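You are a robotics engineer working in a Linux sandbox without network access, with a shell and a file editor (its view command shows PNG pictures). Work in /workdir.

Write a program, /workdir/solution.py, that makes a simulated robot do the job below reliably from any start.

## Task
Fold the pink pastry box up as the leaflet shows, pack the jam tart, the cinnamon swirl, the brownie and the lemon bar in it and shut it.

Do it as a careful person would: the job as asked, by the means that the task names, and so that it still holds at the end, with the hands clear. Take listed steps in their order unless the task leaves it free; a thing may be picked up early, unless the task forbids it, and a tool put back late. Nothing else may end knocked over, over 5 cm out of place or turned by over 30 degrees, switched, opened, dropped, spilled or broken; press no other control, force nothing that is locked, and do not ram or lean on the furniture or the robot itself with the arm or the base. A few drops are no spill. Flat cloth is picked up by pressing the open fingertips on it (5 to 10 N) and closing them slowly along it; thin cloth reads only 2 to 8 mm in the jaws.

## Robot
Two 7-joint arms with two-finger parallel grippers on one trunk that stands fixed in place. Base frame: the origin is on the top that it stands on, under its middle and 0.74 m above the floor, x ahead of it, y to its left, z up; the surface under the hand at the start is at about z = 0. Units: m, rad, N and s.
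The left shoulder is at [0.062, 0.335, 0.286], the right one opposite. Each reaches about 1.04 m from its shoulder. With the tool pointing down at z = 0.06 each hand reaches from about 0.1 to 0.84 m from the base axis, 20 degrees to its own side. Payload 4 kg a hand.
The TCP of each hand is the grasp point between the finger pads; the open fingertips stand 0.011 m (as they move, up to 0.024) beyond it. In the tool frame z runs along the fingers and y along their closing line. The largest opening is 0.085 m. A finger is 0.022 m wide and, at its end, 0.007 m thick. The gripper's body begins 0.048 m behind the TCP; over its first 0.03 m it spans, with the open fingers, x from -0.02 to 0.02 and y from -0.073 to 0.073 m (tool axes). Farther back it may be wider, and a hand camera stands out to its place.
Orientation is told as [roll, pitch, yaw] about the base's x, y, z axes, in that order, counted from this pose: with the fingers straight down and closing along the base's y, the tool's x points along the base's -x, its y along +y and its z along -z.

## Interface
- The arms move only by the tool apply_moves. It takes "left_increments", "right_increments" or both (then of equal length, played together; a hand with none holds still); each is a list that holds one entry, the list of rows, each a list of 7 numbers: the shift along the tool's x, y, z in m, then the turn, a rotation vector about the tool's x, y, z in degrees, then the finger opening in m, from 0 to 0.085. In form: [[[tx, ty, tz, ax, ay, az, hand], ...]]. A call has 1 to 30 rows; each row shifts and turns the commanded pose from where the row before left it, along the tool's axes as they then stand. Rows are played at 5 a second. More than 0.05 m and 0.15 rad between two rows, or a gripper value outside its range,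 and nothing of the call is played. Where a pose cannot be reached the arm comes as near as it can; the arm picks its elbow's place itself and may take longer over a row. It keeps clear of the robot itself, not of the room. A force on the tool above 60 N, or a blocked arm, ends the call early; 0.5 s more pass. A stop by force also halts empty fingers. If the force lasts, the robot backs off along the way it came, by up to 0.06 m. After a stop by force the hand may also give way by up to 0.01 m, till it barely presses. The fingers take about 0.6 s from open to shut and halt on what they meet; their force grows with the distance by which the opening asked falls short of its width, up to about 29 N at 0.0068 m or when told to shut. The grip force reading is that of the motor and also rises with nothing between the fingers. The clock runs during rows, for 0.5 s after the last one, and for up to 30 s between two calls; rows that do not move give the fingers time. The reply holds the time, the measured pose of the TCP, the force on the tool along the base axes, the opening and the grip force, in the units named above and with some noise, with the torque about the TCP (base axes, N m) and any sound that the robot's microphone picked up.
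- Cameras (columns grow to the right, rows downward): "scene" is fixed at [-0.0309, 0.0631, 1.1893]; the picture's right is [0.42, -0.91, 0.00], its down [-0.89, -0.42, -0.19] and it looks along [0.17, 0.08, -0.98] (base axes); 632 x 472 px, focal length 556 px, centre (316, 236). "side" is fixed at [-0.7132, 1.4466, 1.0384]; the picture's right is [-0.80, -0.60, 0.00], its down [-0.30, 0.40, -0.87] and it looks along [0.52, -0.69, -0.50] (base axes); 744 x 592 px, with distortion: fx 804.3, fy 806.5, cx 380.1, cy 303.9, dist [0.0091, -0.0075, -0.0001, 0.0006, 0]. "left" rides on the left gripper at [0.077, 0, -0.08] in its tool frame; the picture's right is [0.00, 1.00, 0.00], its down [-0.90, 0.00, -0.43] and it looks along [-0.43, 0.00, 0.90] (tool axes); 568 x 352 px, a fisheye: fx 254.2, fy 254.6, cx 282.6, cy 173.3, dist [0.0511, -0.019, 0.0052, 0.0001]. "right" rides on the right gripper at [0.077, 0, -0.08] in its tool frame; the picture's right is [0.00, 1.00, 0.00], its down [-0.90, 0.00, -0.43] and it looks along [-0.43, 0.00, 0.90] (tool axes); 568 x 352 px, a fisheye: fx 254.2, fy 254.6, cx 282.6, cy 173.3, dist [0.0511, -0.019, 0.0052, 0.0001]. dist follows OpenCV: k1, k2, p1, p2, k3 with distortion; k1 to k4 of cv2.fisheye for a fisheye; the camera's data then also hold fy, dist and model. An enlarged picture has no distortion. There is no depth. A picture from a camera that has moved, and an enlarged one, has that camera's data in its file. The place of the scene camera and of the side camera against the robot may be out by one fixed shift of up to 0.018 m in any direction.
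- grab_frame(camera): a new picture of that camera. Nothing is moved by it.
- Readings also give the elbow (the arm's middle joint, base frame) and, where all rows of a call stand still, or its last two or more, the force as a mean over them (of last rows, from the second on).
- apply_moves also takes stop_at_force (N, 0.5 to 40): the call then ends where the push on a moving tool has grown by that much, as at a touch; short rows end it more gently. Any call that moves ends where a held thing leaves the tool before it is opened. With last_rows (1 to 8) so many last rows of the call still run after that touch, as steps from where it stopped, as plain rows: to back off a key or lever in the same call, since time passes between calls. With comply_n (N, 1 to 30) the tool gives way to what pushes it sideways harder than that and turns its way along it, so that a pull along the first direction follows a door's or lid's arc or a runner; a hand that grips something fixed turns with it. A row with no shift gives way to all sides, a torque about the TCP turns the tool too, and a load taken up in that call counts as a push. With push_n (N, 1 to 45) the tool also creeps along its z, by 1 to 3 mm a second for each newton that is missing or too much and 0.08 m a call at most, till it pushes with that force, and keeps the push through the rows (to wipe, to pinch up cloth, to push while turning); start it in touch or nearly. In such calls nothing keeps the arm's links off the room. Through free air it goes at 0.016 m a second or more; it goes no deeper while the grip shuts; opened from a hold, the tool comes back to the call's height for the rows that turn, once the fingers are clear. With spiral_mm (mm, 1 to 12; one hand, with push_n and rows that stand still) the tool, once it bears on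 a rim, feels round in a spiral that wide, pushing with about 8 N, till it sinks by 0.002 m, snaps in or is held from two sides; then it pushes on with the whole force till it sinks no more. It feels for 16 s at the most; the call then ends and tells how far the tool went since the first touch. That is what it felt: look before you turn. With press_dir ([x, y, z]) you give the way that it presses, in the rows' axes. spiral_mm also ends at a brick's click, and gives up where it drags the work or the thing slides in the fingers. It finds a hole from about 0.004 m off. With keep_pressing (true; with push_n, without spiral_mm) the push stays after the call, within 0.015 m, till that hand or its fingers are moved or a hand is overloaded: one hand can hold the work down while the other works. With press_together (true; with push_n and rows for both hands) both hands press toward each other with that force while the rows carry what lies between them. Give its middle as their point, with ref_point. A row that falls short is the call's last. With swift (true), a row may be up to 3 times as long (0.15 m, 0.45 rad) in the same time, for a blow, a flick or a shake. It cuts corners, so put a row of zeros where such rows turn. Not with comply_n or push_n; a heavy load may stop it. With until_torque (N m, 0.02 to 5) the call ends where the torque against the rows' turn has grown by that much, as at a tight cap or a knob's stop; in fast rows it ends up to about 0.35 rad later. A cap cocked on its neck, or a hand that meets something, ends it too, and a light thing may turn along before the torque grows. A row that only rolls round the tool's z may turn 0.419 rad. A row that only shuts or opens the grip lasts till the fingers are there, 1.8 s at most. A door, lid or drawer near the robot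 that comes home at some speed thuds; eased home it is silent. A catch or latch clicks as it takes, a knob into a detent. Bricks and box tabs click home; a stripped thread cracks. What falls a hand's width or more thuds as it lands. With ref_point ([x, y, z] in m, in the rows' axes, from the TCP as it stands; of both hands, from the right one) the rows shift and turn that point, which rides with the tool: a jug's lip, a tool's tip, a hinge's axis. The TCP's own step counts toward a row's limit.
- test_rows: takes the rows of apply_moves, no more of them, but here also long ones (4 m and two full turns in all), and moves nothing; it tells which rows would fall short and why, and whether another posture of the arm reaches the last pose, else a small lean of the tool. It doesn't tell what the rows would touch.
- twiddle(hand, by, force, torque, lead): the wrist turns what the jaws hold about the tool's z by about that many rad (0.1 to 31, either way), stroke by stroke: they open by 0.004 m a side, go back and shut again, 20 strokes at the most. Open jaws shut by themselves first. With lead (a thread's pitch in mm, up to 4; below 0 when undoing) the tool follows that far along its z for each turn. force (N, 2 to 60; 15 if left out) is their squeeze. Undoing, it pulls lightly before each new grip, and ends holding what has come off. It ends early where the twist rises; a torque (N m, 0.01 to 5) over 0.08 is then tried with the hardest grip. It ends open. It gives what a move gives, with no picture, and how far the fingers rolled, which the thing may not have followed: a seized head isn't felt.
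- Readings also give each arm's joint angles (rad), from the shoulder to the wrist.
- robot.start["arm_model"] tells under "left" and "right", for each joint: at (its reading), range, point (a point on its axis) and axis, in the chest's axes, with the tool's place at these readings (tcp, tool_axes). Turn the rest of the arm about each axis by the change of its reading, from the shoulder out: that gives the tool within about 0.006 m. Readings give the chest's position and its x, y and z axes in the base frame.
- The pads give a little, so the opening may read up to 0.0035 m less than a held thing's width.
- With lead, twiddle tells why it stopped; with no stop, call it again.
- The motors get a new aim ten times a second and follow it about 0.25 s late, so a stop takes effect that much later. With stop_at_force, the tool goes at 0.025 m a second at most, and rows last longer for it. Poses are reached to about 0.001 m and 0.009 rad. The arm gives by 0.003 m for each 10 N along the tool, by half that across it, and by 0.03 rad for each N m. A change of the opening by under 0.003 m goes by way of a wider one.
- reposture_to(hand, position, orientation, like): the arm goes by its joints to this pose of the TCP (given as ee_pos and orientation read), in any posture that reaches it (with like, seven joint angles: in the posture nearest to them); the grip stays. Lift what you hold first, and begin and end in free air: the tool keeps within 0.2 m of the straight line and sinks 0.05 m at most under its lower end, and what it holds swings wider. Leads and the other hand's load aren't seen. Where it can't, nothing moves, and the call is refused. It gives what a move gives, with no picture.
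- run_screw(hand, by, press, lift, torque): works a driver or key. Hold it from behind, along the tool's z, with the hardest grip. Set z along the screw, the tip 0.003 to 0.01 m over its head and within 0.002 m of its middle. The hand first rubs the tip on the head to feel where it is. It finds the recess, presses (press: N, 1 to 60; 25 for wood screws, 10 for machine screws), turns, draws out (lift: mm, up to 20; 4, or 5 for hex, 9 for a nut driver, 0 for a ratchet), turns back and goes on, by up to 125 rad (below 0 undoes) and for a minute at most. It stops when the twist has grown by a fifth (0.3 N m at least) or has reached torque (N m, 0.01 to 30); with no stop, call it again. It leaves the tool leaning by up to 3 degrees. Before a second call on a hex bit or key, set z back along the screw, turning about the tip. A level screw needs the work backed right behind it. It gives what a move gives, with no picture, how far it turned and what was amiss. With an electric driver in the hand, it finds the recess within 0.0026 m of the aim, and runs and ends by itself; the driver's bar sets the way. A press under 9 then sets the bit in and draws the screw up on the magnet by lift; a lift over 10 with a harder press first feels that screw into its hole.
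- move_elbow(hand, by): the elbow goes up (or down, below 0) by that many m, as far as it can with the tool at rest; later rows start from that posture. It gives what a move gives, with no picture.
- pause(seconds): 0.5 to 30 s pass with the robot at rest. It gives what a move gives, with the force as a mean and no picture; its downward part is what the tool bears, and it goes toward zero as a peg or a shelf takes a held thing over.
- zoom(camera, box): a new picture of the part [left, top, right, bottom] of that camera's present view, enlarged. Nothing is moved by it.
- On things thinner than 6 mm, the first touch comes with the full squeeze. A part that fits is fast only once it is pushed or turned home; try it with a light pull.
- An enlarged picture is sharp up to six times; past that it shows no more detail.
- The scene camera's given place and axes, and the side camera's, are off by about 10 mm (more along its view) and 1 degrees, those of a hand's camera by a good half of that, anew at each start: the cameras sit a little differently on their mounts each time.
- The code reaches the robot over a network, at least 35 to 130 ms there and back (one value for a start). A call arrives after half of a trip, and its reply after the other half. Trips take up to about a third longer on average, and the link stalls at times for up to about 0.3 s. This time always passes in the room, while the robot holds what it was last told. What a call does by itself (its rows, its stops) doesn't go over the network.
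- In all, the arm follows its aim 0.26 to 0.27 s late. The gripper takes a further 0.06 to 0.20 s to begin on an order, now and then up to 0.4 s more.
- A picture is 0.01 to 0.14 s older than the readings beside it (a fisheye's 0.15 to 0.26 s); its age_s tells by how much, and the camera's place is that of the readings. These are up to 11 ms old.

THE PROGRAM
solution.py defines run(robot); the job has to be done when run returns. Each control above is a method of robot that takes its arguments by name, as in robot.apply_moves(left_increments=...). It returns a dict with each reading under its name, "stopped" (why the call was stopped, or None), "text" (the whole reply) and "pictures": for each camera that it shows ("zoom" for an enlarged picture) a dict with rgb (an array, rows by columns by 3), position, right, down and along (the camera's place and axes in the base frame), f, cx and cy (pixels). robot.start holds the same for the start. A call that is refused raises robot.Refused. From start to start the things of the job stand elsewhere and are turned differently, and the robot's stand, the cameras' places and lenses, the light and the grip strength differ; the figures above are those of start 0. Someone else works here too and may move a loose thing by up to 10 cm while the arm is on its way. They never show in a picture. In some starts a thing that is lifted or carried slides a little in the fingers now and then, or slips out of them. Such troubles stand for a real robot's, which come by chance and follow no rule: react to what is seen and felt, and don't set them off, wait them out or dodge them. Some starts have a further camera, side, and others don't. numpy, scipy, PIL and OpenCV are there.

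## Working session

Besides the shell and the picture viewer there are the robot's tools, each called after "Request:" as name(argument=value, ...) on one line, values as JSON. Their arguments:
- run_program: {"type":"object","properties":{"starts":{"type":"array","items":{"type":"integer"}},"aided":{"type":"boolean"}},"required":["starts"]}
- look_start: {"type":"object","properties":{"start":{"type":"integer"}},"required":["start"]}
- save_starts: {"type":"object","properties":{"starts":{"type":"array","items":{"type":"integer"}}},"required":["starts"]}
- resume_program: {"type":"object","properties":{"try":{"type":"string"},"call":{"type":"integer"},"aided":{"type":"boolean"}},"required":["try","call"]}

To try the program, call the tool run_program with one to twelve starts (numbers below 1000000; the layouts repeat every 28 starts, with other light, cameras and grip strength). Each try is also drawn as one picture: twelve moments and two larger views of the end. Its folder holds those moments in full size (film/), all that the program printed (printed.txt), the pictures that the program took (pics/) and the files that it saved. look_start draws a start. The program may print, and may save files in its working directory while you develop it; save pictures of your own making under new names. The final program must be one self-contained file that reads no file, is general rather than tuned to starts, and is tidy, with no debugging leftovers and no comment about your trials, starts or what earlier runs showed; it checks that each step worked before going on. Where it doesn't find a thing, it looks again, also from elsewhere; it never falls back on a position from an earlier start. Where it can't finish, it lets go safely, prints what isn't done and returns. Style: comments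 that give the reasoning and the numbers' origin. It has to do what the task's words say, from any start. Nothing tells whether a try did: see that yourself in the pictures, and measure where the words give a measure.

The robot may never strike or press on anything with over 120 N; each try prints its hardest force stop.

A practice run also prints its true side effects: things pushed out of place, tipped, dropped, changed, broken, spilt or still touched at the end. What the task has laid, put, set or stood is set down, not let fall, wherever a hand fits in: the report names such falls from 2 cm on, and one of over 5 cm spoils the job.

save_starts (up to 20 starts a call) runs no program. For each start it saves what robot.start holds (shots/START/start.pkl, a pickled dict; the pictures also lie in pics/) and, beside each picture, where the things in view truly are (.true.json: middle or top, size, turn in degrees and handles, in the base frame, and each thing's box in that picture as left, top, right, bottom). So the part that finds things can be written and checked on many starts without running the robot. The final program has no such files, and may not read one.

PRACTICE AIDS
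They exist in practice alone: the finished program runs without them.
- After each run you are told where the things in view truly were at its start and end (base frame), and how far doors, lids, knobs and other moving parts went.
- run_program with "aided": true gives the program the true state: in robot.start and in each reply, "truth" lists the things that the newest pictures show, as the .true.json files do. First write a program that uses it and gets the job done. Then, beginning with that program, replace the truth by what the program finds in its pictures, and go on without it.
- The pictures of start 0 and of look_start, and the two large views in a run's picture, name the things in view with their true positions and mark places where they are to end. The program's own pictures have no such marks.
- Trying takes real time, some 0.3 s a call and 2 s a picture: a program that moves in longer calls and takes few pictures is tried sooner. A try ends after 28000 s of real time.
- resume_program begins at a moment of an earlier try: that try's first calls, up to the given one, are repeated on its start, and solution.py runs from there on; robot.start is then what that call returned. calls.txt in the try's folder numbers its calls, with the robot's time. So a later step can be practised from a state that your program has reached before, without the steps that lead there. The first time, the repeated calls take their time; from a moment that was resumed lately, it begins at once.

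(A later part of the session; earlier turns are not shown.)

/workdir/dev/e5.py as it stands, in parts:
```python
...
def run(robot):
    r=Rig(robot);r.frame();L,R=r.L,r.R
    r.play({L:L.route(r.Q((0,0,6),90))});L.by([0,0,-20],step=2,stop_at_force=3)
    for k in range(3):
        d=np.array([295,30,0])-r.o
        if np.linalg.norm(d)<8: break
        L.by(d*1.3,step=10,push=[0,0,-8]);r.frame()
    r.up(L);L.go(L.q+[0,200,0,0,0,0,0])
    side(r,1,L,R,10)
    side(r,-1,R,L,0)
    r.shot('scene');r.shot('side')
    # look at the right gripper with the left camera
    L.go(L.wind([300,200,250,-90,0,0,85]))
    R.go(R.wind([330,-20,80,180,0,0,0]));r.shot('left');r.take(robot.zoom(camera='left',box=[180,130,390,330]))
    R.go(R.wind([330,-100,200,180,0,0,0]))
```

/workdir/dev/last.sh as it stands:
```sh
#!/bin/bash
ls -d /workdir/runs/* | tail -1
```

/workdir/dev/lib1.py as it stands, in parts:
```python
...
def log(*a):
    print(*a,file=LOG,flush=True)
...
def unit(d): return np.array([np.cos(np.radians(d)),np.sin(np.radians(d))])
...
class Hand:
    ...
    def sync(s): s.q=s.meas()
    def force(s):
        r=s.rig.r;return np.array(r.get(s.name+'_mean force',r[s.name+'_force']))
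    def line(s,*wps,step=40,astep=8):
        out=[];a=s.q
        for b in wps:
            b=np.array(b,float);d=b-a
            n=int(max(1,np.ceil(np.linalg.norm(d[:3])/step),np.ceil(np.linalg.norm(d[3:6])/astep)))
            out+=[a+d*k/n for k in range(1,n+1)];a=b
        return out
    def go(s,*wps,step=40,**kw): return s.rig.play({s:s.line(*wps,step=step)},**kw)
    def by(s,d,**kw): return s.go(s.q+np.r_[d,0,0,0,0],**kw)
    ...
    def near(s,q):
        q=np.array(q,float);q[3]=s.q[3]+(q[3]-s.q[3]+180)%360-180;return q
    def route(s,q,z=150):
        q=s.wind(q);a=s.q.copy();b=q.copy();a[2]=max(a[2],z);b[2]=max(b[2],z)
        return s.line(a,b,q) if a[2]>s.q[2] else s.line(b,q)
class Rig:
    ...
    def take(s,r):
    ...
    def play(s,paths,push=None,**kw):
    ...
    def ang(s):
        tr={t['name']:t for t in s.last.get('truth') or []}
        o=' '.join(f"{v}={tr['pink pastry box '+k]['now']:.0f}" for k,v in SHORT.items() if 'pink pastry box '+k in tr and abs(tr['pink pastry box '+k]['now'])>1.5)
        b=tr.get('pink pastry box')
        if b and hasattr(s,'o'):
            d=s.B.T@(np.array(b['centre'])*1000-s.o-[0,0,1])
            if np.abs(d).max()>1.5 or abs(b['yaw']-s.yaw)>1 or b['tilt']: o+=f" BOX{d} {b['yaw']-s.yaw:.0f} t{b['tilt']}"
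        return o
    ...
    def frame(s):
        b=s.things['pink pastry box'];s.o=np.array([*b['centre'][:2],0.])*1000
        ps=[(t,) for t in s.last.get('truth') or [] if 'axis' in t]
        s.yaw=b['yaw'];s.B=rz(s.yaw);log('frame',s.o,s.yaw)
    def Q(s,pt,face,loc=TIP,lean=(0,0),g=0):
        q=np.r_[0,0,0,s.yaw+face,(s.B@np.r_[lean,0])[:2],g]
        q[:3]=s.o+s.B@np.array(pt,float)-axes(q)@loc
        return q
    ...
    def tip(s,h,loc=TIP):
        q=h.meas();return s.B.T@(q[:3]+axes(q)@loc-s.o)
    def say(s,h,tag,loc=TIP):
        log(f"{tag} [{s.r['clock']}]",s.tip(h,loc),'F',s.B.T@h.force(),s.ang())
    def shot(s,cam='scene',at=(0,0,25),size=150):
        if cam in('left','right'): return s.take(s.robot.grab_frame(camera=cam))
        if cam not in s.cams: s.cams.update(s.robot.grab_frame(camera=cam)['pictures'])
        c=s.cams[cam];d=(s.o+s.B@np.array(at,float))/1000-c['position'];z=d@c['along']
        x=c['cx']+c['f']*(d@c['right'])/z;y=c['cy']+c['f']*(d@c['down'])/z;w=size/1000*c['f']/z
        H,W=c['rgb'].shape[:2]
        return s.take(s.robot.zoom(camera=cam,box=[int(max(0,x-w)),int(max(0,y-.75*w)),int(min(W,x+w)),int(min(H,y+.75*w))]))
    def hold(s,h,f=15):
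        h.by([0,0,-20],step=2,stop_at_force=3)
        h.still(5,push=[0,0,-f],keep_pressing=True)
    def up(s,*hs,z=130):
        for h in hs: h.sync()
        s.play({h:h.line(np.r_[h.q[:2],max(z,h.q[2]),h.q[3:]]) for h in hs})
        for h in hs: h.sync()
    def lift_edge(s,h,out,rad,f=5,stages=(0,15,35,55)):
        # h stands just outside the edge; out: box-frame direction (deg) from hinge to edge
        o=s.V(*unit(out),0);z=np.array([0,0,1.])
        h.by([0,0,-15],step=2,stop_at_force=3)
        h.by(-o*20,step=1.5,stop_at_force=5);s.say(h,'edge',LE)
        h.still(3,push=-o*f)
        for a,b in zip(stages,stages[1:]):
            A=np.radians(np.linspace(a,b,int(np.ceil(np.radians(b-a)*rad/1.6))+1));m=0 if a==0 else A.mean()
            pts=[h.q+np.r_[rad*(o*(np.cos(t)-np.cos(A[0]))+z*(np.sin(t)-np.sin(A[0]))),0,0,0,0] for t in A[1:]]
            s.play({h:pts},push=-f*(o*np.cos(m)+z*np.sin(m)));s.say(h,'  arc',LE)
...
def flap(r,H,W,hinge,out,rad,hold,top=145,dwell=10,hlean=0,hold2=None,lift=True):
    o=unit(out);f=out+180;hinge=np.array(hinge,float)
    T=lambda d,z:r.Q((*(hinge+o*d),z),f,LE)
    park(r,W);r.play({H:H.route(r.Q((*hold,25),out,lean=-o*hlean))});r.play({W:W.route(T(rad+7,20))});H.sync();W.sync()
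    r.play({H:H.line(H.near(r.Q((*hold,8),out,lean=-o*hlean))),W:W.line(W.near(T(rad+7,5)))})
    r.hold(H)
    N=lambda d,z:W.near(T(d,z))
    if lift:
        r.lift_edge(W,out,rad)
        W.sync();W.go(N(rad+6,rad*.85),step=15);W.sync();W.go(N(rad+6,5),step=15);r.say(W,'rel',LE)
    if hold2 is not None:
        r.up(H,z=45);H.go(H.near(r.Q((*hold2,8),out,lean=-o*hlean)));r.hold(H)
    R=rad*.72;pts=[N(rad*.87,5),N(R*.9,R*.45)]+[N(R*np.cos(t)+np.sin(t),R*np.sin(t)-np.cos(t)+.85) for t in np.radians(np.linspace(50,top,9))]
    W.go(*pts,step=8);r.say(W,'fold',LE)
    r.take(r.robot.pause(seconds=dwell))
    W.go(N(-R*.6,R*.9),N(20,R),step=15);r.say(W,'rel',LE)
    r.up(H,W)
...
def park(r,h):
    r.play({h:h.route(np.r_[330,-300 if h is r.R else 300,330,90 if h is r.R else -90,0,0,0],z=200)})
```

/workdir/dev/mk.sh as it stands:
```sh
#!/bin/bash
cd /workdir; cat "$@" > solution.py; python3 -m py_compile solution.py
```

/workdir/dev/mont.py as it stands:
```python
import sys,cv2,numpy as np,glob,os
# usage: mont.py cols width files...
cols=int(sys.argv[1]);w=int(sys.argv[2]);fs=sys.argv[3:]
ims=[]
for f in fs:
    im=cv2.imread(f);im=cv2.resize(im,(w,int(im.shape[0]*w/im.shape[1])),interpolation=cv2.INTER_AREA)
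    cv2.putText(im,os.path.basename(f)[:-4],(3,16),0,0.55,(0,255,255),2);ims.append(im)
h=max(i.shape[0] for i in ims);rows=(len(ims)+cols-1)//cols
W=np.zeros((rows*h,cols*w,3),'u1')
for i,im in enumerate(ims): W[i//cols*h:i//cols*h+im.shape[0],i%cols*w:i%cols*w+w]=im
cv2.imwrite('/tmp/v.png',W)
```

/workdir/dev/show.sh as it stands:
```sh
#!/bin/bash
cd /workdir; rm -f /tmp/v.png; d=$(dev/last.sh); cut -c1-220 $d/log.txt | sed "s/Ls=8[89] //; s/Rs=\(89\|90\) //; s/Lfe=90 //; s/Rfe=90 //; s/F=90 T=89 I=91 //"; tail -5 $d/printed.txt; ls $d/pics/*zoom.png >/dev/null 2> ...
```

Request:
resume_program(try="022_start4", call=164, aided=true)

```text
start 4: the program ran to its end; ended at 535 s after 57 calls; force stops 0; side effects: none; picture: runs/024_start4/film.png
truly, at the start (base frame, m): pink pastry box middle [0.197, 0.054, 0.001], turned -91.0 degrees; jam tart middle [0.215, -0.234, 0.017], turned -68.0 degrees; pink pastry box inside top [0.198, 0.054, 0.002], turned -91.0 degrees; cinnamon swirl middle [0.25, -0.31, 0.017], turned -28.0 degrees; brownie middle [0.302, -0.2, 0.017], turned -60.0 degrees; lemon bar middle [0.336, -0.276, 0.017], turned -148.0 degrees; pink pastry box right lid wing middle [0.384, -0.047, 0.001], turned to 0.0 degrees (shut 90.0, open 0.0); pink pastry box right back ear middle [0.289, -0.055, 0.001], turned to 0.0 degrees (shut 90.0, open 0.0); pink pastry box lid middle [0.382, 0.051, 0.001], turned to 0.0 degrees (shut 90.0, open 0.0); pink pastry box back wall middle [0.291, 0.053, 0.001], turned to -0.0 degrees (shut 90.0, open 0.0); pink pastry box lid flap middle [0.468, 0.05, 0.001], turned to 0.0 degrees (shut 90.0, open 0.0); pink pastry box right side middle [0.196, -0.054, 0.001], turned to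 -0.0 degrees (shut 90.0, open 0.0); pink pastry box left lid wing middle [0.386, 0.15, 0.001], turned to 0.0 degrees (shut 90.0, open 0.0); serving slate middle [0.275, -0.254, 0.004], turned -68.0 degrees; pink pastry box left back ear middle [0.292, 0.16, 0.001], turned to 0.0 degrees (shut 90.0, open 0.0); pink pastry box right front ear middle [0.102, -0.053, 0.001], turned to -0.0 degrees (shut 90.0, open 0.0)
truly, at the end (base frame, m): pink pastry box middle [0.242, 0.069, 0.001], turned -95.0 degrees; jam tart middle [0.215, -0.234, 0.017], turned -68.0 degrees; pink pastry box inside top [0.243, 0.069, 0.002], turned -95.0 degrees; cinnamon swirl middle [0.25, -0.31, 0.017], turned -28.0 degrees; brownie middle [0.302, -0.2, 0.017], turned -60.0 degrees; lemon bar middle [0.336, -0.276, 0.017], turned -148.0 degrees; serving slate middle [0.275, -0.254, 0.004], turned -68.0 degrees; pink pastry box left side middle [0.249, 0.15, 0.028], turned to 89.1 degrees (shut 90.0, open 0.0); pink pastry box left lid wing middle [0.434, 0.151, 0.033], turned to 0.2 degrees (shut 90.0, open 0.0); pastry box leaflet middle [0.499, 0.483, 0.133], turned -88.0 degrees; pink pastry box left back ear middle [0.312, 0.115, 0.028], turned to 87.6 degrees (shut 90.0, open 0.0); pink pastry box left front ear middle [0.182, 0.126, 0.028], turned to 89.6 degrees (shut 90.0, open 0.0); pink pastry box wall top middle [0.177, 0.074, 0.055], turned to 88.6 degrees (shut 90.0, open 0.0); pink pastry box lid middle [0.422, 0.053, 0.032], turned to -0.4 degrees (shut 90.0, open 0.0); pink pastry box right lid wing middle [0.417, -0.045, 0.033], turned to 0.1 degrees (shut 90.0, open 0.0); pink pastry box lid flap middle [0.496, 0.047, 0.067], turned to 40.3 degrees (shut 90.0, open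 0.0)
truly, parts that move: pink pastry box right lid wing turns from 90 (shut) to 0 (open) degrees: 0 at the start, 0 to 0.1 on the way, 0.1 at the end; pink pastry box right back ear turns from 90 (shut) to 0 (open) degrees: 0 at the start, 0 to 86.5 on the way, 84.9 at the end; pink pastry box lid turns from 90 (shut) to 0 (open) degrees: 0 at the start, -0.4 to 8.5 on the way, -0.4 at the end; pink pastry box back wall turns from 90 (shut) to 0 (open) degrees: -0 at the start, -0.1 to 84.2 on the way, 15.5 at the end; pink pastry box lid flap turns from 90 (shut) to 0 (open) degrees: 0 at the start, -1.9 to 87.5 on the way, 40.3 at the end; pink pastry box right side turns from 90 (shut) to 0 (open) degrees: -0 at the start, -0 to 89.7 on the way, 89.3 at the end; pink pastry box left lid wing turns from 90 (shut) to 0 (open) degrees: 0 at the start, 0 to 0.2 on the way, 0.2 at the end; pink pastry box left back ear turns from 90 (shut) to 0 (open) degrees: 0 at the start, -1 to 147.6 on the way, 87.6 at the end
```

```bash
/workdir/dev/show.sh 3 500 6
```

```text
frame [239.  71.   0.] -95.0
Lbe=88 Rbe=85 [340.3 118.8 128.9 210.1  -0.1  -0.1   0. ] [198.   37.4 123.3 355.   -0.1  -0.1   0. ]
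edge [452.4] [ 21.1 295.1   0.6] F [0.1 0.6 0.6] I=91 Lbe=88 Rbe=85
  arc [455.7] [ 21.5 293.8  11.8] F [0.6 4.5 0.1] I=91 Lbe=88 Rbe=85 Fl=14
  arc [458.5] [ 21.8 286.7  27.2] F [-0.4  4.5  1. ] I=91 Lbe=88 Rbe=85 Fl=35
  arc [461.2] [ 21.7 274.7  39.1] F [-0.2  3.3  2.6] I=91 Lbe=88 Rbe=85 Fl=56
rel [463.4] [ 19.7 300.4   5. ] F [-0.6  0.3  0.3] I=91 Lbe=88 Rbe=85 Fl=24
up [465.8] [ 19.4 251.3  22.5] F [ 1.   1.8 -0.1] I=91 Lbe=88 Rbe=85 Fl=87
rel [470.2] [ 19.2 296.4  21.3] F [-0.7 -0.4 -1.1] I=91 Lbe=88 Rbe=85 Fl=48
pinch [494.1] [  0.4 248.8  43.5] F [-1.5  0.5  0.2] Lbe=88 Lid=2 Fl=87
0.0021
  arc [495.8] [  0.1 241.5  89.3] F [-0.4 -3.  -1.3] Lbe=88 Rbe=85 Lid=7 Fl=70
  arc [497.6] [  0.6 222.3 131.8] F [-0.4 -3.4 -3.3] Lbe=88 Rbe=85 Lid=8 Fl=55
  arc [499.3] [  0.4 193.4 168.6] F [-1.4 -2.7 -1.7] Lbe=88 Rbe=86 Lid=8 Fl=41 BOX[0.8 2.1 0. ] 0 t0
  arc [501.1] [  0.5 154.8 197.4] F [-0.4 -1.3 -3. ] Lbe=88 B=56 Lid=7 Fl=26 BOX[0.8 2.1 1. ] 0 t1
  arc [502.9] [  0.5 113.1 217.7] F [-0.2  0.2 -4.8] Lbe=88 B=70 Lid=5 Fl=13 BOX[1.8 2.2 3. ] 0 t2
  arc [504.8] [  0.8  66.  225.5] F [-0.7  0.  -3.8] Lbe=89 B=84 Lid=5 Fl=-2 BOX[1.8 2.2 4. ] -1 t3
  arc [510.3] [  0.9 113.5 221.1] F [-0.3 -1.8 -4.2] Lbe=88 B=70 Lid=3 Fl=13 BOX[1.8 2.2 4. ] 0 t4
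  arc [512.0] [  0.6 156.9 203.5] F [-0.  -3.1 -5.2] Lbe=88 B=56 Lid=2 Fl=28 BOX[1.8 2.2 4. ] 0 t3
  arc [513.8] [  0.2 192.7 173.9] F [-0.4 -4.7 -4.5] Lbe=88 B=45 Lid=2 Fl=41 BOX[1.7 3.2 2. ] 0 t1
  arc [515.6] [  0.2 221.4 136.9] F [ 0.6 -3.3 -2. ] Lbe=88 Rbe=86 Fl=56 BOX[1.7 3.2 0. ] 0 t0
  arc [517.3] [  0.1 242.3  94.2] F [-1.7 -3.9 -0.6] Lbe=88 Rbe=85 Fl=71 BOX[1.7 3.2 0. ] 0 t0
  arc [519.1] [  0.3 251.2  48.7] F [-0.9 -1.9  1. ] Lbe=88 Fl=86 BOX[1.7 3.2 0. ] 0 t0
open [520.2] [  0.5 252.2  47.9] F [ 0.  -0.3  0.2] Lbe=88 Fl=57 BOX[1.7 3.2 0. ] 0 t0
up [521.4] [ -0.4 250.7 105.5] F [-0.3  0.7  0.4] Lbe=88 Rbe=85 Fl=40 BOX[1.7 3.2 0. ] 0 t0
up [522.6] [ -0.3 250.9 104.4] F [0.9 0.1 0. ] Lbe=88 Fl=40 BOX[1.7 3.2 0. ] 0 t0
end [535.1] [359.7 124.3 304.8] F [-0.1  0.3 -0.9] T=89 Lbe=88 Fl=40 BOX[1.7 3.2 0. ] 0 t0
216 525.9 s apply_moves
217 532.5 s apply_moves
218 535.1 s apply_moves
219 535.1 s zoom
220 535.2 s grab_frame
221 535.2 s zoom
```

View /tmp/v.png

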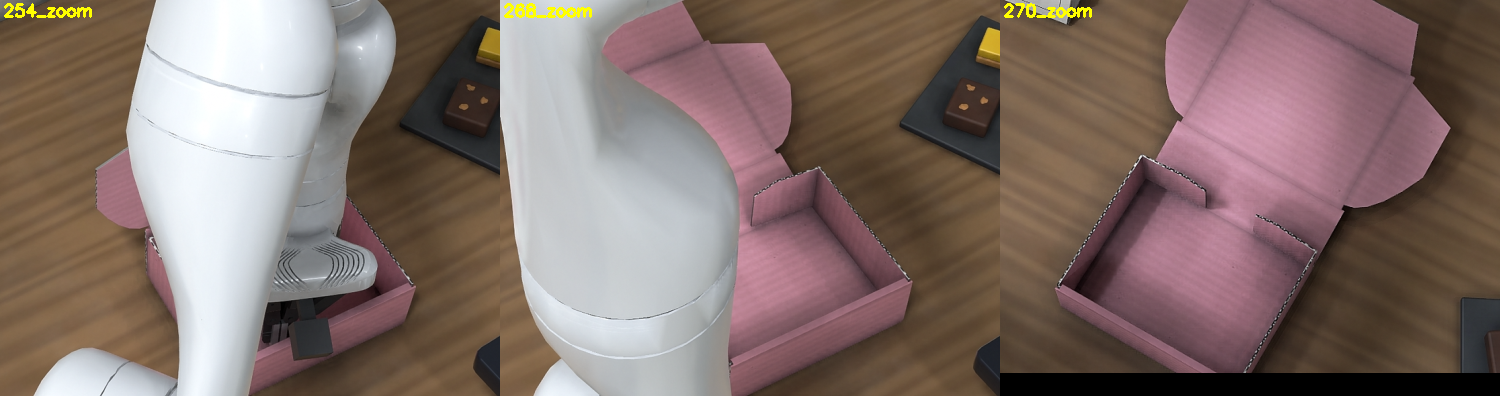

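```bash
cd /workdir && python3 - <<'EOF'
s=open('dev/lib1.py').read()
s=s.replace("H.route(r.Q((*hold,25),out,lean=-o*hlean))","H.route(r.Q((*hold,50),out,lean=-o*hlean))")
s=s.replace("r.play({W:W.route(T(rad+7,20))});H.sync();W.sync()\n    r.play({H:H.line(H.near(r.Q((*hold,8),out,lean=-o*hlean))),W:W.line(W.near(T(rad+7,5)))})\n    r.hold(H)\n",
"H.sync();H.go(H.near(r.Q((*hold,8),out,lean=-o*hlean)),step=15);r.hold(H)\n    r.play({W:W.route(T(rad+7,40))});W.sync();W.go(W.near(T(rad+7,5)))\n")
open('dev/lib1.py','w').write(s)
EOF
cat > dev/e13.py <<'EOF'
def run(robot):
    r=Rig(robot);r.frame();L,R=r.L,r.R
    log(r.ang(),L.q,R.q)
    flap(r,L,R,(77.6,200),0,45.4,(-55,190),152,6);park(r,R)
    r.frame();flap(r,R,L,(-77.6,200),180,45.4,(52,170),152,6);park(r,L)
    r.frame();flap(r,L,R,(0,248),90,46,(0,140),178,8,hlean=14,lift=False)
    r.say(R,'flap');r.frame()
    H,W=L,R
    r.play({H:H.route(r.Q((-20,-32,25),70))});H.sync();H.go(H.near(r.Q((-20,-32,8),70)));r.hold(H)
    T=lambda v,z,l=25:W.near(r.Q((0,v,z),-90,LE,lean=(0,l)))
    r.play({W:W.route(T(262,70))});W.sync();W.go(T(262,14));W.go(T(235,14),step=8);r.say(W,'in',LE)
    for a,rad in[(15,158),(30,152),(45,150),(60,145),(75,135),(88,120)]:
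        W.go(T(*(np.array([67,0])+unit(a)*rad)),step=10);r.say(W,f'{a}',LE)
    r.take(robot.pause(seconds=8));r.shot('side',(0,50,70),200)
    W.go(T(120,115),T(170,105),T(220,105),step=15);r.say(W,'rel',LE)
    r.up(H,W,z=200);park(r,L)
    r.shot('side',(0,50,70),200);r.shot('scene',(0,50,70),200);r.say(R,'end')
EOF
dev/mk.sh dev/lib1.py dev/e13.py
```

```text
(no output)
```

Request:
resume_program(try="024_start4", call=218, aided=true)

```text
start 4: the program ran to its end; ended at 699 s after 75 calls; force stops 0; side effects: none; picture: runs/025_start4/film.png
truly, at the start (base frame, m): pink pastry box middle [0.197, 0.054, 0.001], turned -91.0 degrees; jam tart middle [0.215, -0.234, 0.017], turned -68.0 degrees; pink pastry box inside top [0.198, 0.054, 0.002], turned -91.0 degrees; cinnamon swirl middle [0.25, -0.31, 0.017], turned -28.0 degrees; brownie middle [0.302, -0.2, 0.017], turned -60.0 degrees; lemon bar middle [0.336, -0.276, 0.017], turned -148.0 degrees; pink pastry box right lid wing middle [0.384, -0.047, 0.001], turned to 0.0 degrees (shut 90.0, open 0.0); pink pastry box right back ear middle [0.289, -0.055, 0.001], turned to 0.0 degrees (shut 90.0, open 0.0); pink pastry box lid middle [0.382, 0.051, 0.001], turned to 0.0 degrees (shut 90.0, open 0.0); pink pastry box back wall middle [0.291, 0.053, 0.001], turned to -0.0 degrees (shut 90.0, open 0.0); pink pastry box lid flap middle [0.468, 0.05, 0.001], turned to 0.0 degrees (shut 90.0, open 0.0); pink pastry box right side middle [0.196, -0.054, 0.001], turned to -0.0 degrees (shut 90.0, open 0.0); pink pastry box left lid wing middle [0.386, 0.15, 0.001], turned to 0.0 degrees (shut 90.0, open 0.0); serving slate middle [0.275, -0.254, 0.004], turned -68.0 degrees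; pink pastry box left back ear middle [0.292, 0.16, 0.001], turned to 0.0 degrees (shut 90.0, open 0.0); pink pastry box right front ear middle [0.102, -0.053, 0.001], turned to -0.0 degrees (shut 90.0, open 0.0)
truly, at the end (base frame, m): pink pastry box middle [0.243, 0.069, 0.001], turned -95.0 degrees; jam tart middle [0.215, -0.234, 0.017], turned -68.0 degrees; pink pastry box inside top [0.245, 0.069, 0.002], turned -95.0 degrees; cinnamon swirl middle [0.25, -0.31, 0.017], turned -28.0 degrees; brownie middle [0.302, -0.2, 0.017], turned -60.0 degrees; lemon bar middle [0.336, -0.276, 0.017], turned -148.0 degrees; pink pastry box lid flap middle [0.48, 0.05, 0.05], turned to 103.0 degrees (shut 90.0, open 0.0); pink pastry box lid middle [0.426, 0.054, 0.019], turned to -0.9 degrees (shut 90.0, open 0.0); pink pastry box right lid wing middle [0.42, -0.023, 0.04], turned to 89.5 degrees (shut 90.0, open 0.0); pink pastry box left lid wing middle [0.438, 0.152, 0.02], turned to 0.3 degrees (shut 90.0, open 0.0); pink pastry box back wall middle [0.337, 0.062, 0.005], turned to 9.4 degrees (shut 90.0, open 0.0); pink pastry box right back ear middle [0.306, 0.011, 0.028], turned to 84.4 degrees (shut 90.0, open 0.0); pink pastry box left back ear middle [0.314, 0.116, 0.028], turned to 87.1 degrees (shut 90.0, open 0.0); pink pastry box right side middle [0.237, -0.012, 0.028], turned to 89.2 degrees (shut 90.0, open 0.0); pink pastry box left side middle [0.25, 0.151, 0.028], turned to 89.1 degrees (shut 90.0, open 0.0); pink pastry box wall top middle [0.179, 0.075, 0.055], turned to 88.6 degrees (shut 90.0, open 0.0)
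truly, parts that move: pink pastry box right lid wing turns from 90 (shut) to 0 (open) degrees: 0 at the start, 0 to 152.6 on the way, 89.5 at the end; pink pastry box right back ear turns from 90 (shut) to 0 (open) degrees: 0 at the start, 0 to 89.3 on the way, 84.4 at the end; pink pastry box lid turns from 90 (shut) to 0 (open) degrees: 0 at the start, -0.9 to 8.4 on the way, -0.9 at the end; pink pastry box back wall turns from 90 (shut) to 0 (open) degrees: -0 at the start, -0.1 to 83.6 on the way, 9.4 at the end; pink pastry box lid flap turns from 90 (shut) to 0 (open) degrees: 0 at the start, -1.6 to 172 on the way, 103 at the end; pink pastry box right side turns from 90 (shut) to 0 (open) degrees: -0 at the start, -0 to 89.6 on the way, 89.2 at the end; pink pastry box left lid wing turns from 90 (shut) to 0 (open) degrees: 0 at the start, 0 to 0.3 on the way, 0.3 at the end; pink pastry box left back ear turns from 90 (shut) to 0 (open) degrees: 0 at the start, 0 to 89.2 on the way, 87.1 at the end
```

```bash
/workdir/dev/show.sh 3 500 6 | sed 's/Lbe=8. //; s/Rbe=8. //'
```

```text
frame [243.  69.   0.] -95.0
T=89 I=91 B=16 Fl=40 [332.3 298.2 331.8 270.3   0.3  -0.1   0. ] [ 331.4 -297.2  334.    90.    -0.4    0.3    0. ]
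edge [551.2] [123.6 199.   -0. ] F [ 0.2  0.  -0.2] I=91 B=14 Fl=40 BOX[-0.2  2.  16. ] 0 t14
  arc [554.5] [122.4 199.4  11.4] F [ 5.1 -0.1 -0.7] I=91 B=14 Rw=14 Fl=40 BOX[-0.2  2.  16. ] 0 t14
  arc [557.1] [116.  199.5  26.2] F [ 4.5 -0.1  1.2] I=91 B=14 Rw=33 Fl=40 BOX[-0.2  2.  16. ] 0 t14
  arc [559.7] [104.1 199.2  38.6] F [ 4.  -1.9  3.4] T=89 I=91 B=14 Rw=55 Fl=40 BOX[-0.2  2.  16. ] 0 t14
rel [561.8] [128.5 199.7   4.2] F [0.3 0.3 0.5] I=91 B=14 Rw=23 Fl=40 BOX[-0.2  2.  16. ] 0 t14
fold [565.2] [ 49.5 199.7  16. ] F [ 1.7 -0.1  1.3] T=89 I=91 B=14 Rw=153 Fl=40 BOX[-0.2  2.  16. ] 0 t14
rel [573.3] [ 96.9 199.5  32.7] F [-0.3 -0.  -0.8] T=89 I=91 B=14 Rw=90 Fl=40 BOX[-0.2  2.  16. ] 0 t14
frame [243.  69.   0.] -95.0
edge [595.0] [-108.8  200.5    4.9] F [0.2 0.4 0.5] T=89 I=91 B=14 Rw=90 Fl=40 BOX[-0.2  2.  16. ] 0 t14
  arc [598.4] [-83.8 201.1  16.7] F [0.7 0.7 0.5] T=89 I=91 B=14 Rw=90 Fl=40 BOX[-0.2  2.  16. ] 0 t14
  arc [600.9] [-58.5 200.5  21.7] F [-1.  -0.1 -0.7] T=89 I=91 B=14 Rw=90 Fl=40 BOX[-0.2  2.  16. ] 0 t14
  arc [603.5] [-32.5 200.7  18.7] F [-0.9 -0.9  0.9] T=89 I=91 B=14 Rw=90 Fl=40 BOX[-0.2  2.  16. ] 0 t14
rel [606.6] [-128.1  199.2    4.6] F [ 0.3 -0.3 -0.2] T=89 I=91 B=14 Rw=90 Fl=40 BOX[-0.2  2.  16. ] 0 t14
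fold [610.0] [-49.2 199.7  16.9] F [-0.9  0.1 -0.1] T=89 I=91 B=14 Rw=90 Fl=40 BOX[-0.2  2.  16. ] 0 t14
rel [618.1] [-96.7 198.9  33.1] F [-0.4 -0.5  1.3] T=89 I=91 B=14 Rw=90 Fl=40 BOX[-0.2  2.  16. ] 0 t14
frame [243.  69.   0.] -95.0
fold [646.7] [  2.  214.4   6.6] F [ 1.3 -0.6  5.6] T=89 I=91 B=13 Rw=90 Fl=172 BOX[-0.2  2.  15. ] 0 t13
rel [656.8] [  2.4 268.2  35.1] F [-0.1  0.1  0.2] T=89 I=91 B=13 Rw=90 Fl=103 BOX[-0.2  2.  15. ] 0 t13
flap [658.1] [  2.1 280.  107.7] F [-0.4 -0.2  0.1] T=89 I=91 B=14 Rw=90 Fl=103
frame [243.  69.   0.] -95.0
   TXT the right forearm leant on something, up to 118 N
   TXT hardest press of base, trunk or arm so far: 80 N
   TXT stops so far: 1
   TXT stopped in row 5 (right hand): the arm was blocked (forearm on something outside); the commanded pose is now the measured one
   TXT the right forearm leant on something, up to 60 N
   TXT hardest press of base, trunk or arm so far: 80 N
   TXT stops so far: 2
   TXT stopped in row 2 (right hand): the arm was blocked (forearm on something outside); the commanded pose is now the measured one
   TXT the right forearm leant on something, up to 66 N
   TXT hardest press of base, trunk or arm so far: 80 N
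   TXT stops so far: 3
   TXT stopped in row 6 (right hand): the arm was blocked (forearm on something outside); the commanded pose is now the measured one
in [668.8] [ -3.  250.9 115.7] F [-0.5  3.   2.7] B=14 Rw=90 Fl=103
   TXT the right forearm leant on something, up to 43 N
   TXT hardest press of base, trunk or arm so far: 80 N
   TXT stops so far: 4
   TXT stopped in row 3 (right hand): the arm was blocked; the commanded pose is now the measured one
15 [669.8] [ -2.8 247.  109.5] F [ 0.9 -3.6 -1. ] B=14 Rw=90 Fl=103
   TXT the right forearm leant on something, up to 21 N
   TXT hardest press of base, trunk or arm so far: 80 N
   TXT stops so far: 4
30 [671.6] [  0.7 198.1  75.8] F [-0.6 -0.5 -0.2] Rw=90 Fl=104
   TXT hardest press of base, trunk or arm so far: 80 N
   TXT stops so far: 4
45 [672.9] [  1.5 172.5 106.2] F [-0.4 -0.1 -0.6] B=9 Rw=90 Fl=103
   TXT hardest press of base, trunk or arm so far: 80 N
   TXT stops so far: 4
60 [674.3] [ -0.2 139.4 126.4] F [-0.3 -0.2  0.4] B=9 Rw=90 Fl=103
   TXT hardest press of base, trunk or arm so far: 80 N
   TXT stops so far: 4
75 [675.7] [  0.3 101.8 130.4] F [-0.8  0.  -0.6] B=9 Rw=90 Fl=103
   TXT hardest press of base, trunk or arm so far: 80 N
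   TXT stops so far: 4
88 [677.0] [  0.   69.9 120.3] F [ 0.4 -0.6 -0.1] B=9 Rw=90 Fl=103
   TXT hardest press of base, trunk or arm so far: 80 N
   TXT stops so far: 4
   TXT the right forearm leant on something, up to 38 N
   TXT hardest press of base, trunk or arm so far: 80 N
   TXT stops so far: 5
   TXT stopped in row 12 (right hand): the arm was blocked (forearm on something outside); the commanded pose is now the measured one
rel [688.8] [  1.8 207.8 104.9] F [-0.2  0.8  0.2] B=9 Rw=90 Fl=103
   TXT the right forearm leant on something, up to 49 N
   TXT hardest press of base, trunk or arm so far: 80 N
   TXT stops so far: 6
   TXT stopped in row 2 (right hand): the arm was blocked; the commanded pose is now the measured one
   TXT the right forearm leant on something, up to 8 N
   TXT hardest press of base, trunk or arm so far: 80 N
   TXT stops so far: 6
   TXT the right forearm leant on something, up to 8 N
   TXT hardest press of base, trunk or arm so far: 80 N
   TXT stops so far: 6
end [699.3] [  3.  215.7 117.4] F [ 0.9  0.7 -0.3] T=89 B=9 Rw=90 Fl=103
288 689.8 s apply_moves
289 696.3 s apply_moves
290 699.3 s apply_moves
291 699.3 s zoom
292 699.4 s grab_frame
293 699.5 s zoom
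```

View /tmp/v.png

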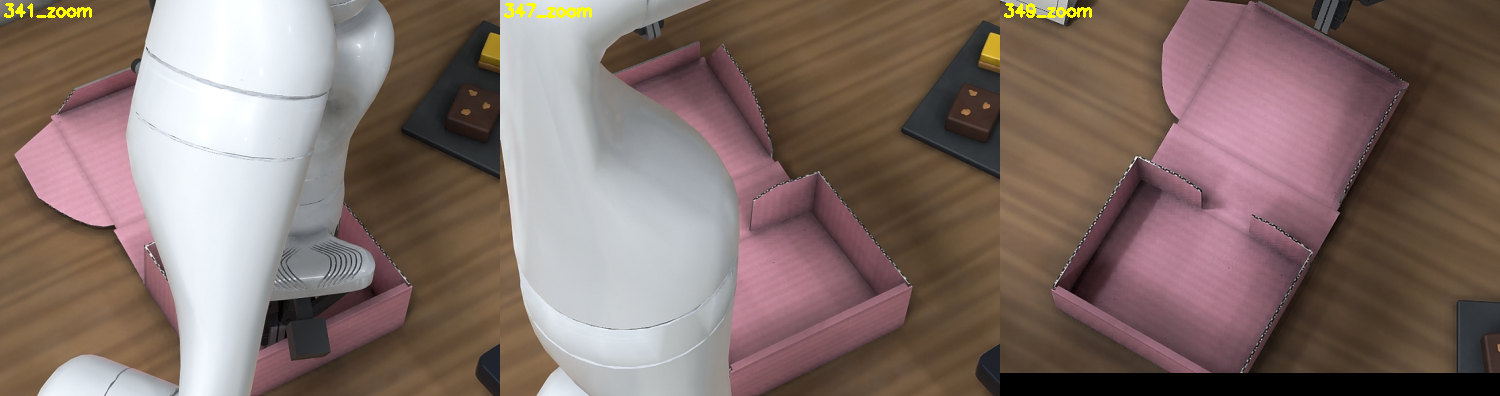

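```bash
cd /workdir
python3 - <<'EOF'
s=open('dev/lib1.py').read()
s=s.replace("        h.by([0,0,-15],step=2,stop_at_force=3)\n","""        for k in range(3):
            h.by([0,0,-10],step=2,stop_at_force=3)
            if s.tip(h,LE)[2]<1: break
            log('false stop',s.tip(h,LE),h.force(),s.r['text'][:0])
""")
open('dev/lib1.py','w').write(s)
EOF
cat > dev/e13.py <<'EOF'
def run(robot):
    r=Rig(robot);r.frame();L,R=r.L,r.R
    log(r.ang(),L.q,R.q);r.up(L,R);park(r,R)
    r.frame();flap(r,R,L,(-77.6,200),180,45.4,(52,170),152,6);park(r,L)
    r.frame();flap(r,L,R,(0,248),90,46,(0,140),178,8,hlean=14,lift=False)
    r.say(R,'flap');r.frame()
    H,W=L,R
    r.play({H:H.route(r.Q((-20,-32,25),70))});H.sync();H.go(H.near(r.Q((-20,-32,8),70)));r.hold(H)
    T=lambda v,z,l=0:W.near(r.Q((0,v,z),-90,LE,lean=(0,l)))
    r.play({W:W.route(T(254,70))});W.sync();W.go(T(254,8));W.go(T(243,8),step=3);r.say(W,'in',LE)
    for B,Ld,s,l in[(16,10,30,0),(20,18,27,0),(28,24,24,0),(40,28,22,0),(55,28,24,5),(70,22,35,10),(82,15,55,15)]:
        e=np.array([67,0])+unit(B)*54+unit(B+Ld)*127-unit(90-l)*s
        W.go(T(*e,l),step=8);r.say(W,f'{B} {Ld}',LE)
    W.go(T(62,80,18),step=8);r.say(W,'end',LE)
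    r.take(robot.pause(seconds=6));r.shot('side',(0,50,70),200)
    W.go(T(120,90,15),T(170,95,5),T(220,105),step=15);r.say(W,'rel',LE)
    r.up(H,W,z=220);park(r,L);park(r,R)
    r.shot('side',(0,50,70),200);r.shot('scene',(0,50,70),200);r.say(R,'end')
EOF
dev/mk.sh dev/lib1.py dev/e13.py; grep -n "57[0-9]\.[0-9] s" runs/025_start4/calls.txt
```

```text
235:235 571.7 s pause
236:236 573.3 s apply_moves
237:237 574.4 s apply_moves
238:238 577.2 s apply_moves
239:239 579.8 s apply_moves
```

Request:
resume_program(try="025_start4", call=237, aided=true)

```text
start 4: the program ran to its end; ended at 706 s after 62 calls; force stops 0; side effects: none; picture: runs/026_start4/film.png
truly, at the start (base frame, m): pink pastry box middle [0.197, 0.054, 0.001], turned -91.0 degrees; jam tart middle [0.215, -0.234, 0.017], turned -68.0 degrees; pink pastry box inside top [0.198, 0.054, 0.002], turned -91.0 degrees; cinnamon swirl middle [0.25, -0.31, 0.017], turned -28.0 degrees; brownie middle [0.302, -0.2, 0.017], turned -60.0 degrees; lemon bar middle [0.336, -0.276, 0.017], turned -148.0 degrees; pink pastry box right lid wing middle [0.384, -0.047, 0.001], turned to 0.0 degrees (shut 90.0, open 0.0); pink pastry box right back ear middle [0.289, -0.055, 0.001], turned to 0.0 degrees (shut 90.0, open 0.0); pink pastry box lid middle [0.382, 0.051, 0.001], turned to 0.0 degrees (shut 90.0, open 0.0); pink pastry box back wall middle [0.291, 0.053, 0.001], turned to -0.0 degrees (shut 90.0, open 0.0); pink pastry box lid flap middle [0.468, 0.05, 0.001], turned to 0.0 degrees (shut 90.0, open 0.0); pink pastry box right side middle [0.196, -0.054, 0.001], turned to -0.0 degrees (shut 90.0, open 0.0); pink pastry box left lid wing middle [0.386, 0.15, 0.001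], turned to 0.0 degrees (shut 90.0, open 0.0); serving slate middle [0.275, -0.254, 0.004], turned -68.0 degrees; pink pastry box left back ear middle [0.292, 0.16, 0.001], turned to 0.0 degrees (shut 90.0, open 0.0); pink pastry box right front ear middle [0.102, -0.053, 0.001], turned to -0.0 degrees (shut 90.0, open 0.0)
truly, at the end (base frame, m): pink pastry box middle [0.242, 0.069, 0.001], turned -95.0 degrees; jam tart middle [0.215, -0.234, 0.017], turned -68.0 degrees; pink pastry box inside top [0.243, 0.069, 0.002], turned -95.0 degrees; cinnamon swirl middle [0.25, -0.31, 0.017], turned -28.0 degrees; brownie middle [0.302, -0.2, 0.017], turned -60.0 degrees; lemon bar middle [0.336, -0.276, 0.017], turned -148.0 degrees; pink pastry box left lid wing middle [0.392, 0.133, 0.097], turned to 88.4 degrees (shut 90.0, open 0.0); pink pastry box lid flap middle [0.424, 0.052, 0.134], turned to 103.5 degrees (shut 90.0, open 0.0); serving slate middle [0.275, -0.254, 0.004], turned -68.0 degrees; pink pastry box left side middle [0.249, 0.15, 0.028], turned to 89.1 degrees (shut 90.0, open 0.0); pastry box leaflet middle [0.502, 0.483, 0.133], turned -87.0 degrees; pink pastry box left back ear middle [0.312, 0.115, 0.028], turned to 87.6 degrees (shut 90.0, open 0.0); pink pastry box lid middle [0.396, 0.055, 0.079], turned to 0.3 degrees (shut 90.0, open 0.0); pink pastry box right lid wing middle [0.377, -0.022, 0.097], turned to 89.5 degrees (shut 90.0, open 0.0); pink pastry box wall top middle [0.177, 0.076, 0.055], turned to 88.6 degrees (shut 90.0, open 0.0); pink pastry box back wall middle [0.329, 0.061, 0.019], turned to 41.4 degrees (shut 90.0, open 0.0)
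truly, parts that move: pink pastry box right lid wing turns from 90 (shut) to 0 (open) degrees: 0 at the start, 0 to 152.4 on the way, 89.5 at the end; pink pastry box right back ear turns from 90 (shut) to 0 (open) degrees: 0 at the start, 0 to 90.1 on the way, 86.3 at the end; pink pastry box lid turns from 90 (shut) to 0 (open) degrees: 0 at the start, -0.7 to 9 on the way, 0.3 at the end; pink pastry box back wall turns from 90 (shut) to 0 (open) degrees: -0 at the start, -0 to 90.5 on the way, 41.4 at the end; pink pastry box lid flap turns from 90 (shut) to 0 (open) degrees: 0 at the start, 0 to 172 on the way, 103.5 at the end; pink pastry box right side turns from 90 (shut) to 0 (open) degrees: -0 at the start, -0 to 89.3 on the way, 89.2 at the end; pink pastry box left lid wing turns from 90 (shut) to 0 (open) degrees: 0 at the start, 0 to 151.6 on the way, 88.4 at the end; pink pastry box left back ear turns from 90 (shut) to 0 (open) degrees: 0 at the start, 0 to 90.7 on the way, 87.6 at the end
```

```bash
/workdir/dev/show.sh 3 500 6 | sed 's/Lbe=8. //; s/Rbe=8. //; s/T=89 //; s/I=91 //'
```

```text
frame [243.  69.   0.] -95.0
B=15 Rw=90 Fl=40 [437.  106.6 125.9 265.1  -0.1   0.4   0. ] [431.6 -57.1 128.7  85.2   0.1  -0.1   0. ]
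frame [243.  69.   0.] -95.0
false stop [-129.8  201.3    3. ] [-0.6  0.   1. ] 
false stop [-130.6  201.4    1.2] [-0.7 -0.5  1.5] 
edge [597.2] [-125.1  201.4    1.4] F [-0.8  0.3 -0.5] B=14 Rw=90 Fl=40 BOX[-0.2  2.  16. ] 0 t14
  arc [600.6] [-123.6  201.4   12.3] F [-4.1 -0.3 -1.3] B=14 Lw=15 Rw=90 Fl=40 BOX[-0.2  2.  16. ] 0 t14
  arc [603.2] [-116.7  201.6   27.7] F [-5.  -1.2  1.4] B=14 Lw=35 Rw=90 Fl=40 BOX[-0.2  2.  16. ] 0 t14
  arc [605.7] [-104.5  201.7   39.5] F [-3.2 -0.7  3.3] B=14 Lw=56 Rw=90 Fl=40 BOX[-0.2  2.  16. ] 0 t14
rel [607.9] [-129.8  200.8    5.5] F [ 0.2  0.4 -0.1] B=14 Lw=24 Rw=90 Fl=40 BOX[-0.2  2.  16. ] 0 t14
fold [611.3] [-50.3 200.1  17. ] F [-1.2  0.3  1.5] B=14 Lw=152 Rw=90 Fl=40 BOX[-0.2  2.  16. ] 0 t14
rel [619.4] [-97.9 200.8  32.9] F [-1.   0.4 -0.6] B=14 Lw=88 Rw=90 Fl=40 BOX[-0.3  3.  16. ] 0 t14
frame [243.  70.   0.] -95.0
fold [647.8] [ -0.4 216.3   6.2] F [-0.7 -0.1  4. ] B=13 Lw=88 Rw=90 Fl=172 BOX[ 0.8  2.1 15. ] 0 t13
rel [658.0] [  0.5 269.6  33.7] F [ 0.4 -0.2 -0.7] B=13 Lw=88 Rw=90 Fl=103 BOX[ 0.8  2.1 15. ] 0 t13
flap [659.1] [ -0.2 280.7 108.4] F [-0.4  0.7  0.5] B=14 Lw=88 Rw=90 Fl=103
frame [243.  69.   0.] -95.0
in [669.1] [ -1.5 243.9   8.2] F [-0.4  1.9  0.3] Lw=88 Rw=90 Fl=103
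16 10 [670.7] [ -1.1 232.3  39.9] F [-1.7  3.   1.8] Lw=88 Rw=90 Fl=103
20 18 [672.3] [ -1.9 216.2  69.3] F [-0.5  0.5  0.5] Lid=2 Lw=88 Rw=90 Fl=103
28 24 [674.0] [ -1.7 191.8 100.7] F [0.2 0.4 0. ] Lid=3 Lw=88 Rw=90 Fl=103
40 28 [675.8] [ -1.6 154.4 129.5] F [-0.   0.4  1.2] Lid=5 Lw=88 Rw=90 Fl=103
55 28 [677.6] [ -2.3 110.9 145.9] F [-0.4  0.7 -1.1] Lid=7 Lw=88 Rw=90 Fl=103
70 22 [679.1] [ -2.7  73.9 142.5] F [-0.4  1.   0.2] B=83 Lid=7 Lw=88 Rw=90 Fl=103
82 15 [680.7] [ -2.9  54.  131.4] F [ 2.1 13.3 10.5] Lbe=90 B=90 Lid=9 Lw=88 Rw=90 Fl=99
end [682.7] [-2.3 62.8 80.1] F [0.6 3.5 2.2] Lbe=91 Rbe=90 B=90 Lid=7 Lw=88 Fl=104 BOX[ 0.2 -2.   0. ] 0 t0
rel [692.3] [ -2.6 217.7 104. ] F [-0.3  0.4  0.5] B=41 Lw=88 Fl=104
end [705.6] [362.3 119.6 307. ] F [-0.5  0.3  0. ] B=41 Lw=88 Rw=90 Fl=104
294 700.5 s apply_moves
295 702.6 s apply_moves
296 705.6 s apply_moves
297 705.6 s zoom
298 705.7 s grab_frame
299 705.8 s zoom
```

View /tmp/v.png

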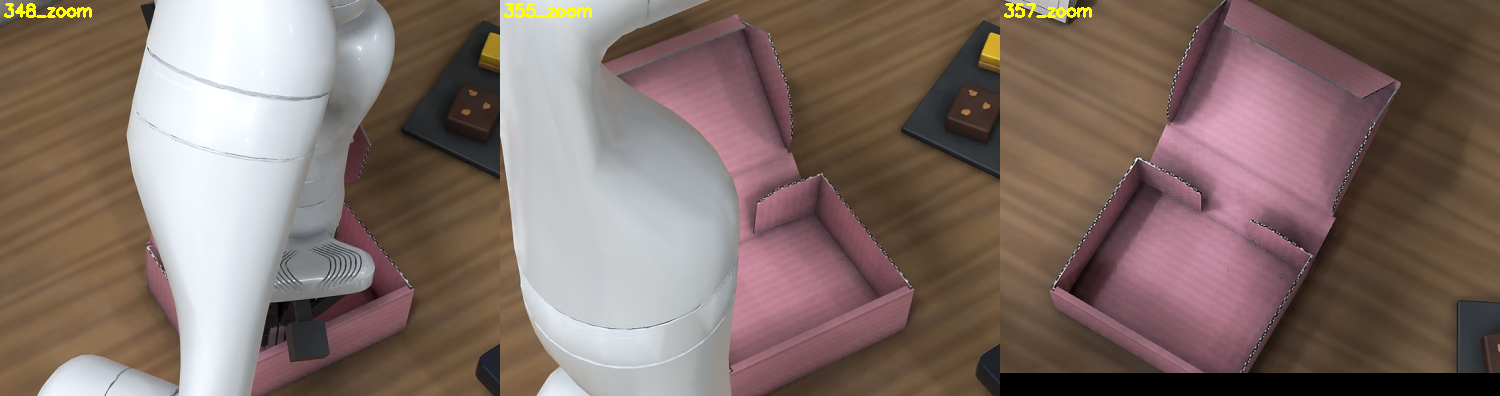

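```bash
cd /workdir && cat > dev/layout.py <<'EOF'
import numpy as np, itertools
from scipy.optimize import minimize
rng=np.random.default_rng(0)
# shapes as (centre, angle, half a (closing dir), half b, radius)
items={'tart':(0,0,25.5),'swirl':(0,0,25),'brownie':(20,25,0),'lemon':(17,27,0)}
D=np.stack([np.cos(np.linspace(0,2*np.pi,72,endpoint=False)),np.sin(np.linspace(0,2*np.pi,72,endpoint=False))],1)
def sup(s,d):
    c,a,ha,hb,r=s;e=np.array([np.cos(a),np.sin(a)]);f=np.array([-e[1],e[0]])
    return d@c+ha*abs(d@e)+hb*abs(d@f)+r
def gap(s,t):
    d=np.vstack([D]+[k*np.array([[np.cos(x[1]),np.sin(x[1])],[-np.sin(x[1]),np.cos(x[1])]]) for x in(s,t) for k in(1,-1)])
    return np.max(-sup(t,-d)-sup(s,d))
W=np.array([[1,0],[-1,0],[0,1],[0,-1.]])
def cons(x,order,out):
    S=[];g=[]
    for i,n in enumerate(order):
        c=x[3*i:3*i+2]*30;a=x[3*i+2];ha,hb,r=items[n];s=(c,a,ha,hb,r);w=ha+r
        g+=list(np.array([76,76,63,50])-sup(s,W))
        g+=list(np.array([80,80,63.5,61])-sup((c,a,w+2.5+out,12,0),W))
        for t in S: g+=[gap(s,t),gap((c,a,w+2.5+13,7,0),t),gap((c,a,w+2.5+6.5,11,0),t)]
        S.append(s)
    return np.array(g)
for out in(20,26):
  best=[]
  for order in (('tart','swirl','brownie','lemon'),('tart','swirl','lemon','brownie'),('brownie','tart','swirl','lemon'),('brownie','lemon','tart','swirl')):
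    for k in range(14):
        P=np.array([[-1,1.1],[1,-.7],[-1.1,-.7],[1.1,1.1]])[rng.permutation(4)]
        x=np.r_[np.c_[P,rng.uniform(-.8,.8,4)].ravel(),0]
        r=minimize(lambda x:-x[-1],x,constraints={'type':'ineq','fun':lambda x:cons(x,order,out)-x[-1]},method='SLSQP',options={'maxiter':50})
        best.append((cons(r.x,order,out).min(),order,r.x))
  best.sort(key=lambda b:-b[0])
  for m,o,x in best[:3]: print(out,round(m,1),[(n,round(x[3*i]*30),round(x[3*i+1]*30),round(np.degrees(x[3*i+2])%180)) for i,n in enumerate(o)])
EOF
time python3 dev/layout.py
```

```text
20 3.4 [('tart', -47, -9, 112), ('swirl', 6, -22, 33), ('brownie', -5, 35, 180), ('lemon', 46, 21, 90)]
20 3.2 [('tart', 27, 34, 18), ('swirl', 30, -20, 146), ('lemon', -41, -17, 61), ('brownie', -30, 28, 151)]
20 3.0 [('brownie', -32, 35, 180), ('lemon', 24, 33, 0), ('tart', -30, -21, 146), ('swirl', 31, -22, 33)]
26 2.1 [('tart', 25, -22, 151), ('swirl', -29, -16, 39), ('brownie', -24, 36, 180), ('lemon', 32, 32, 179)]
26 2.1 [('tart', -25, -22, 29), ('swirl', 29, -16, 141), ('lemon', -31, 32, 8), ('brownie', 25, 36, 180)]
26 1.5 [('tart', -29, -16, 140), ('swirl', 28, -19, 35), ('brownie', -22, 36, 180), ('lemon', 32, 34, 180)]
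real	1m5.447s
user	1m5.383s
sys	0m0.128s
```

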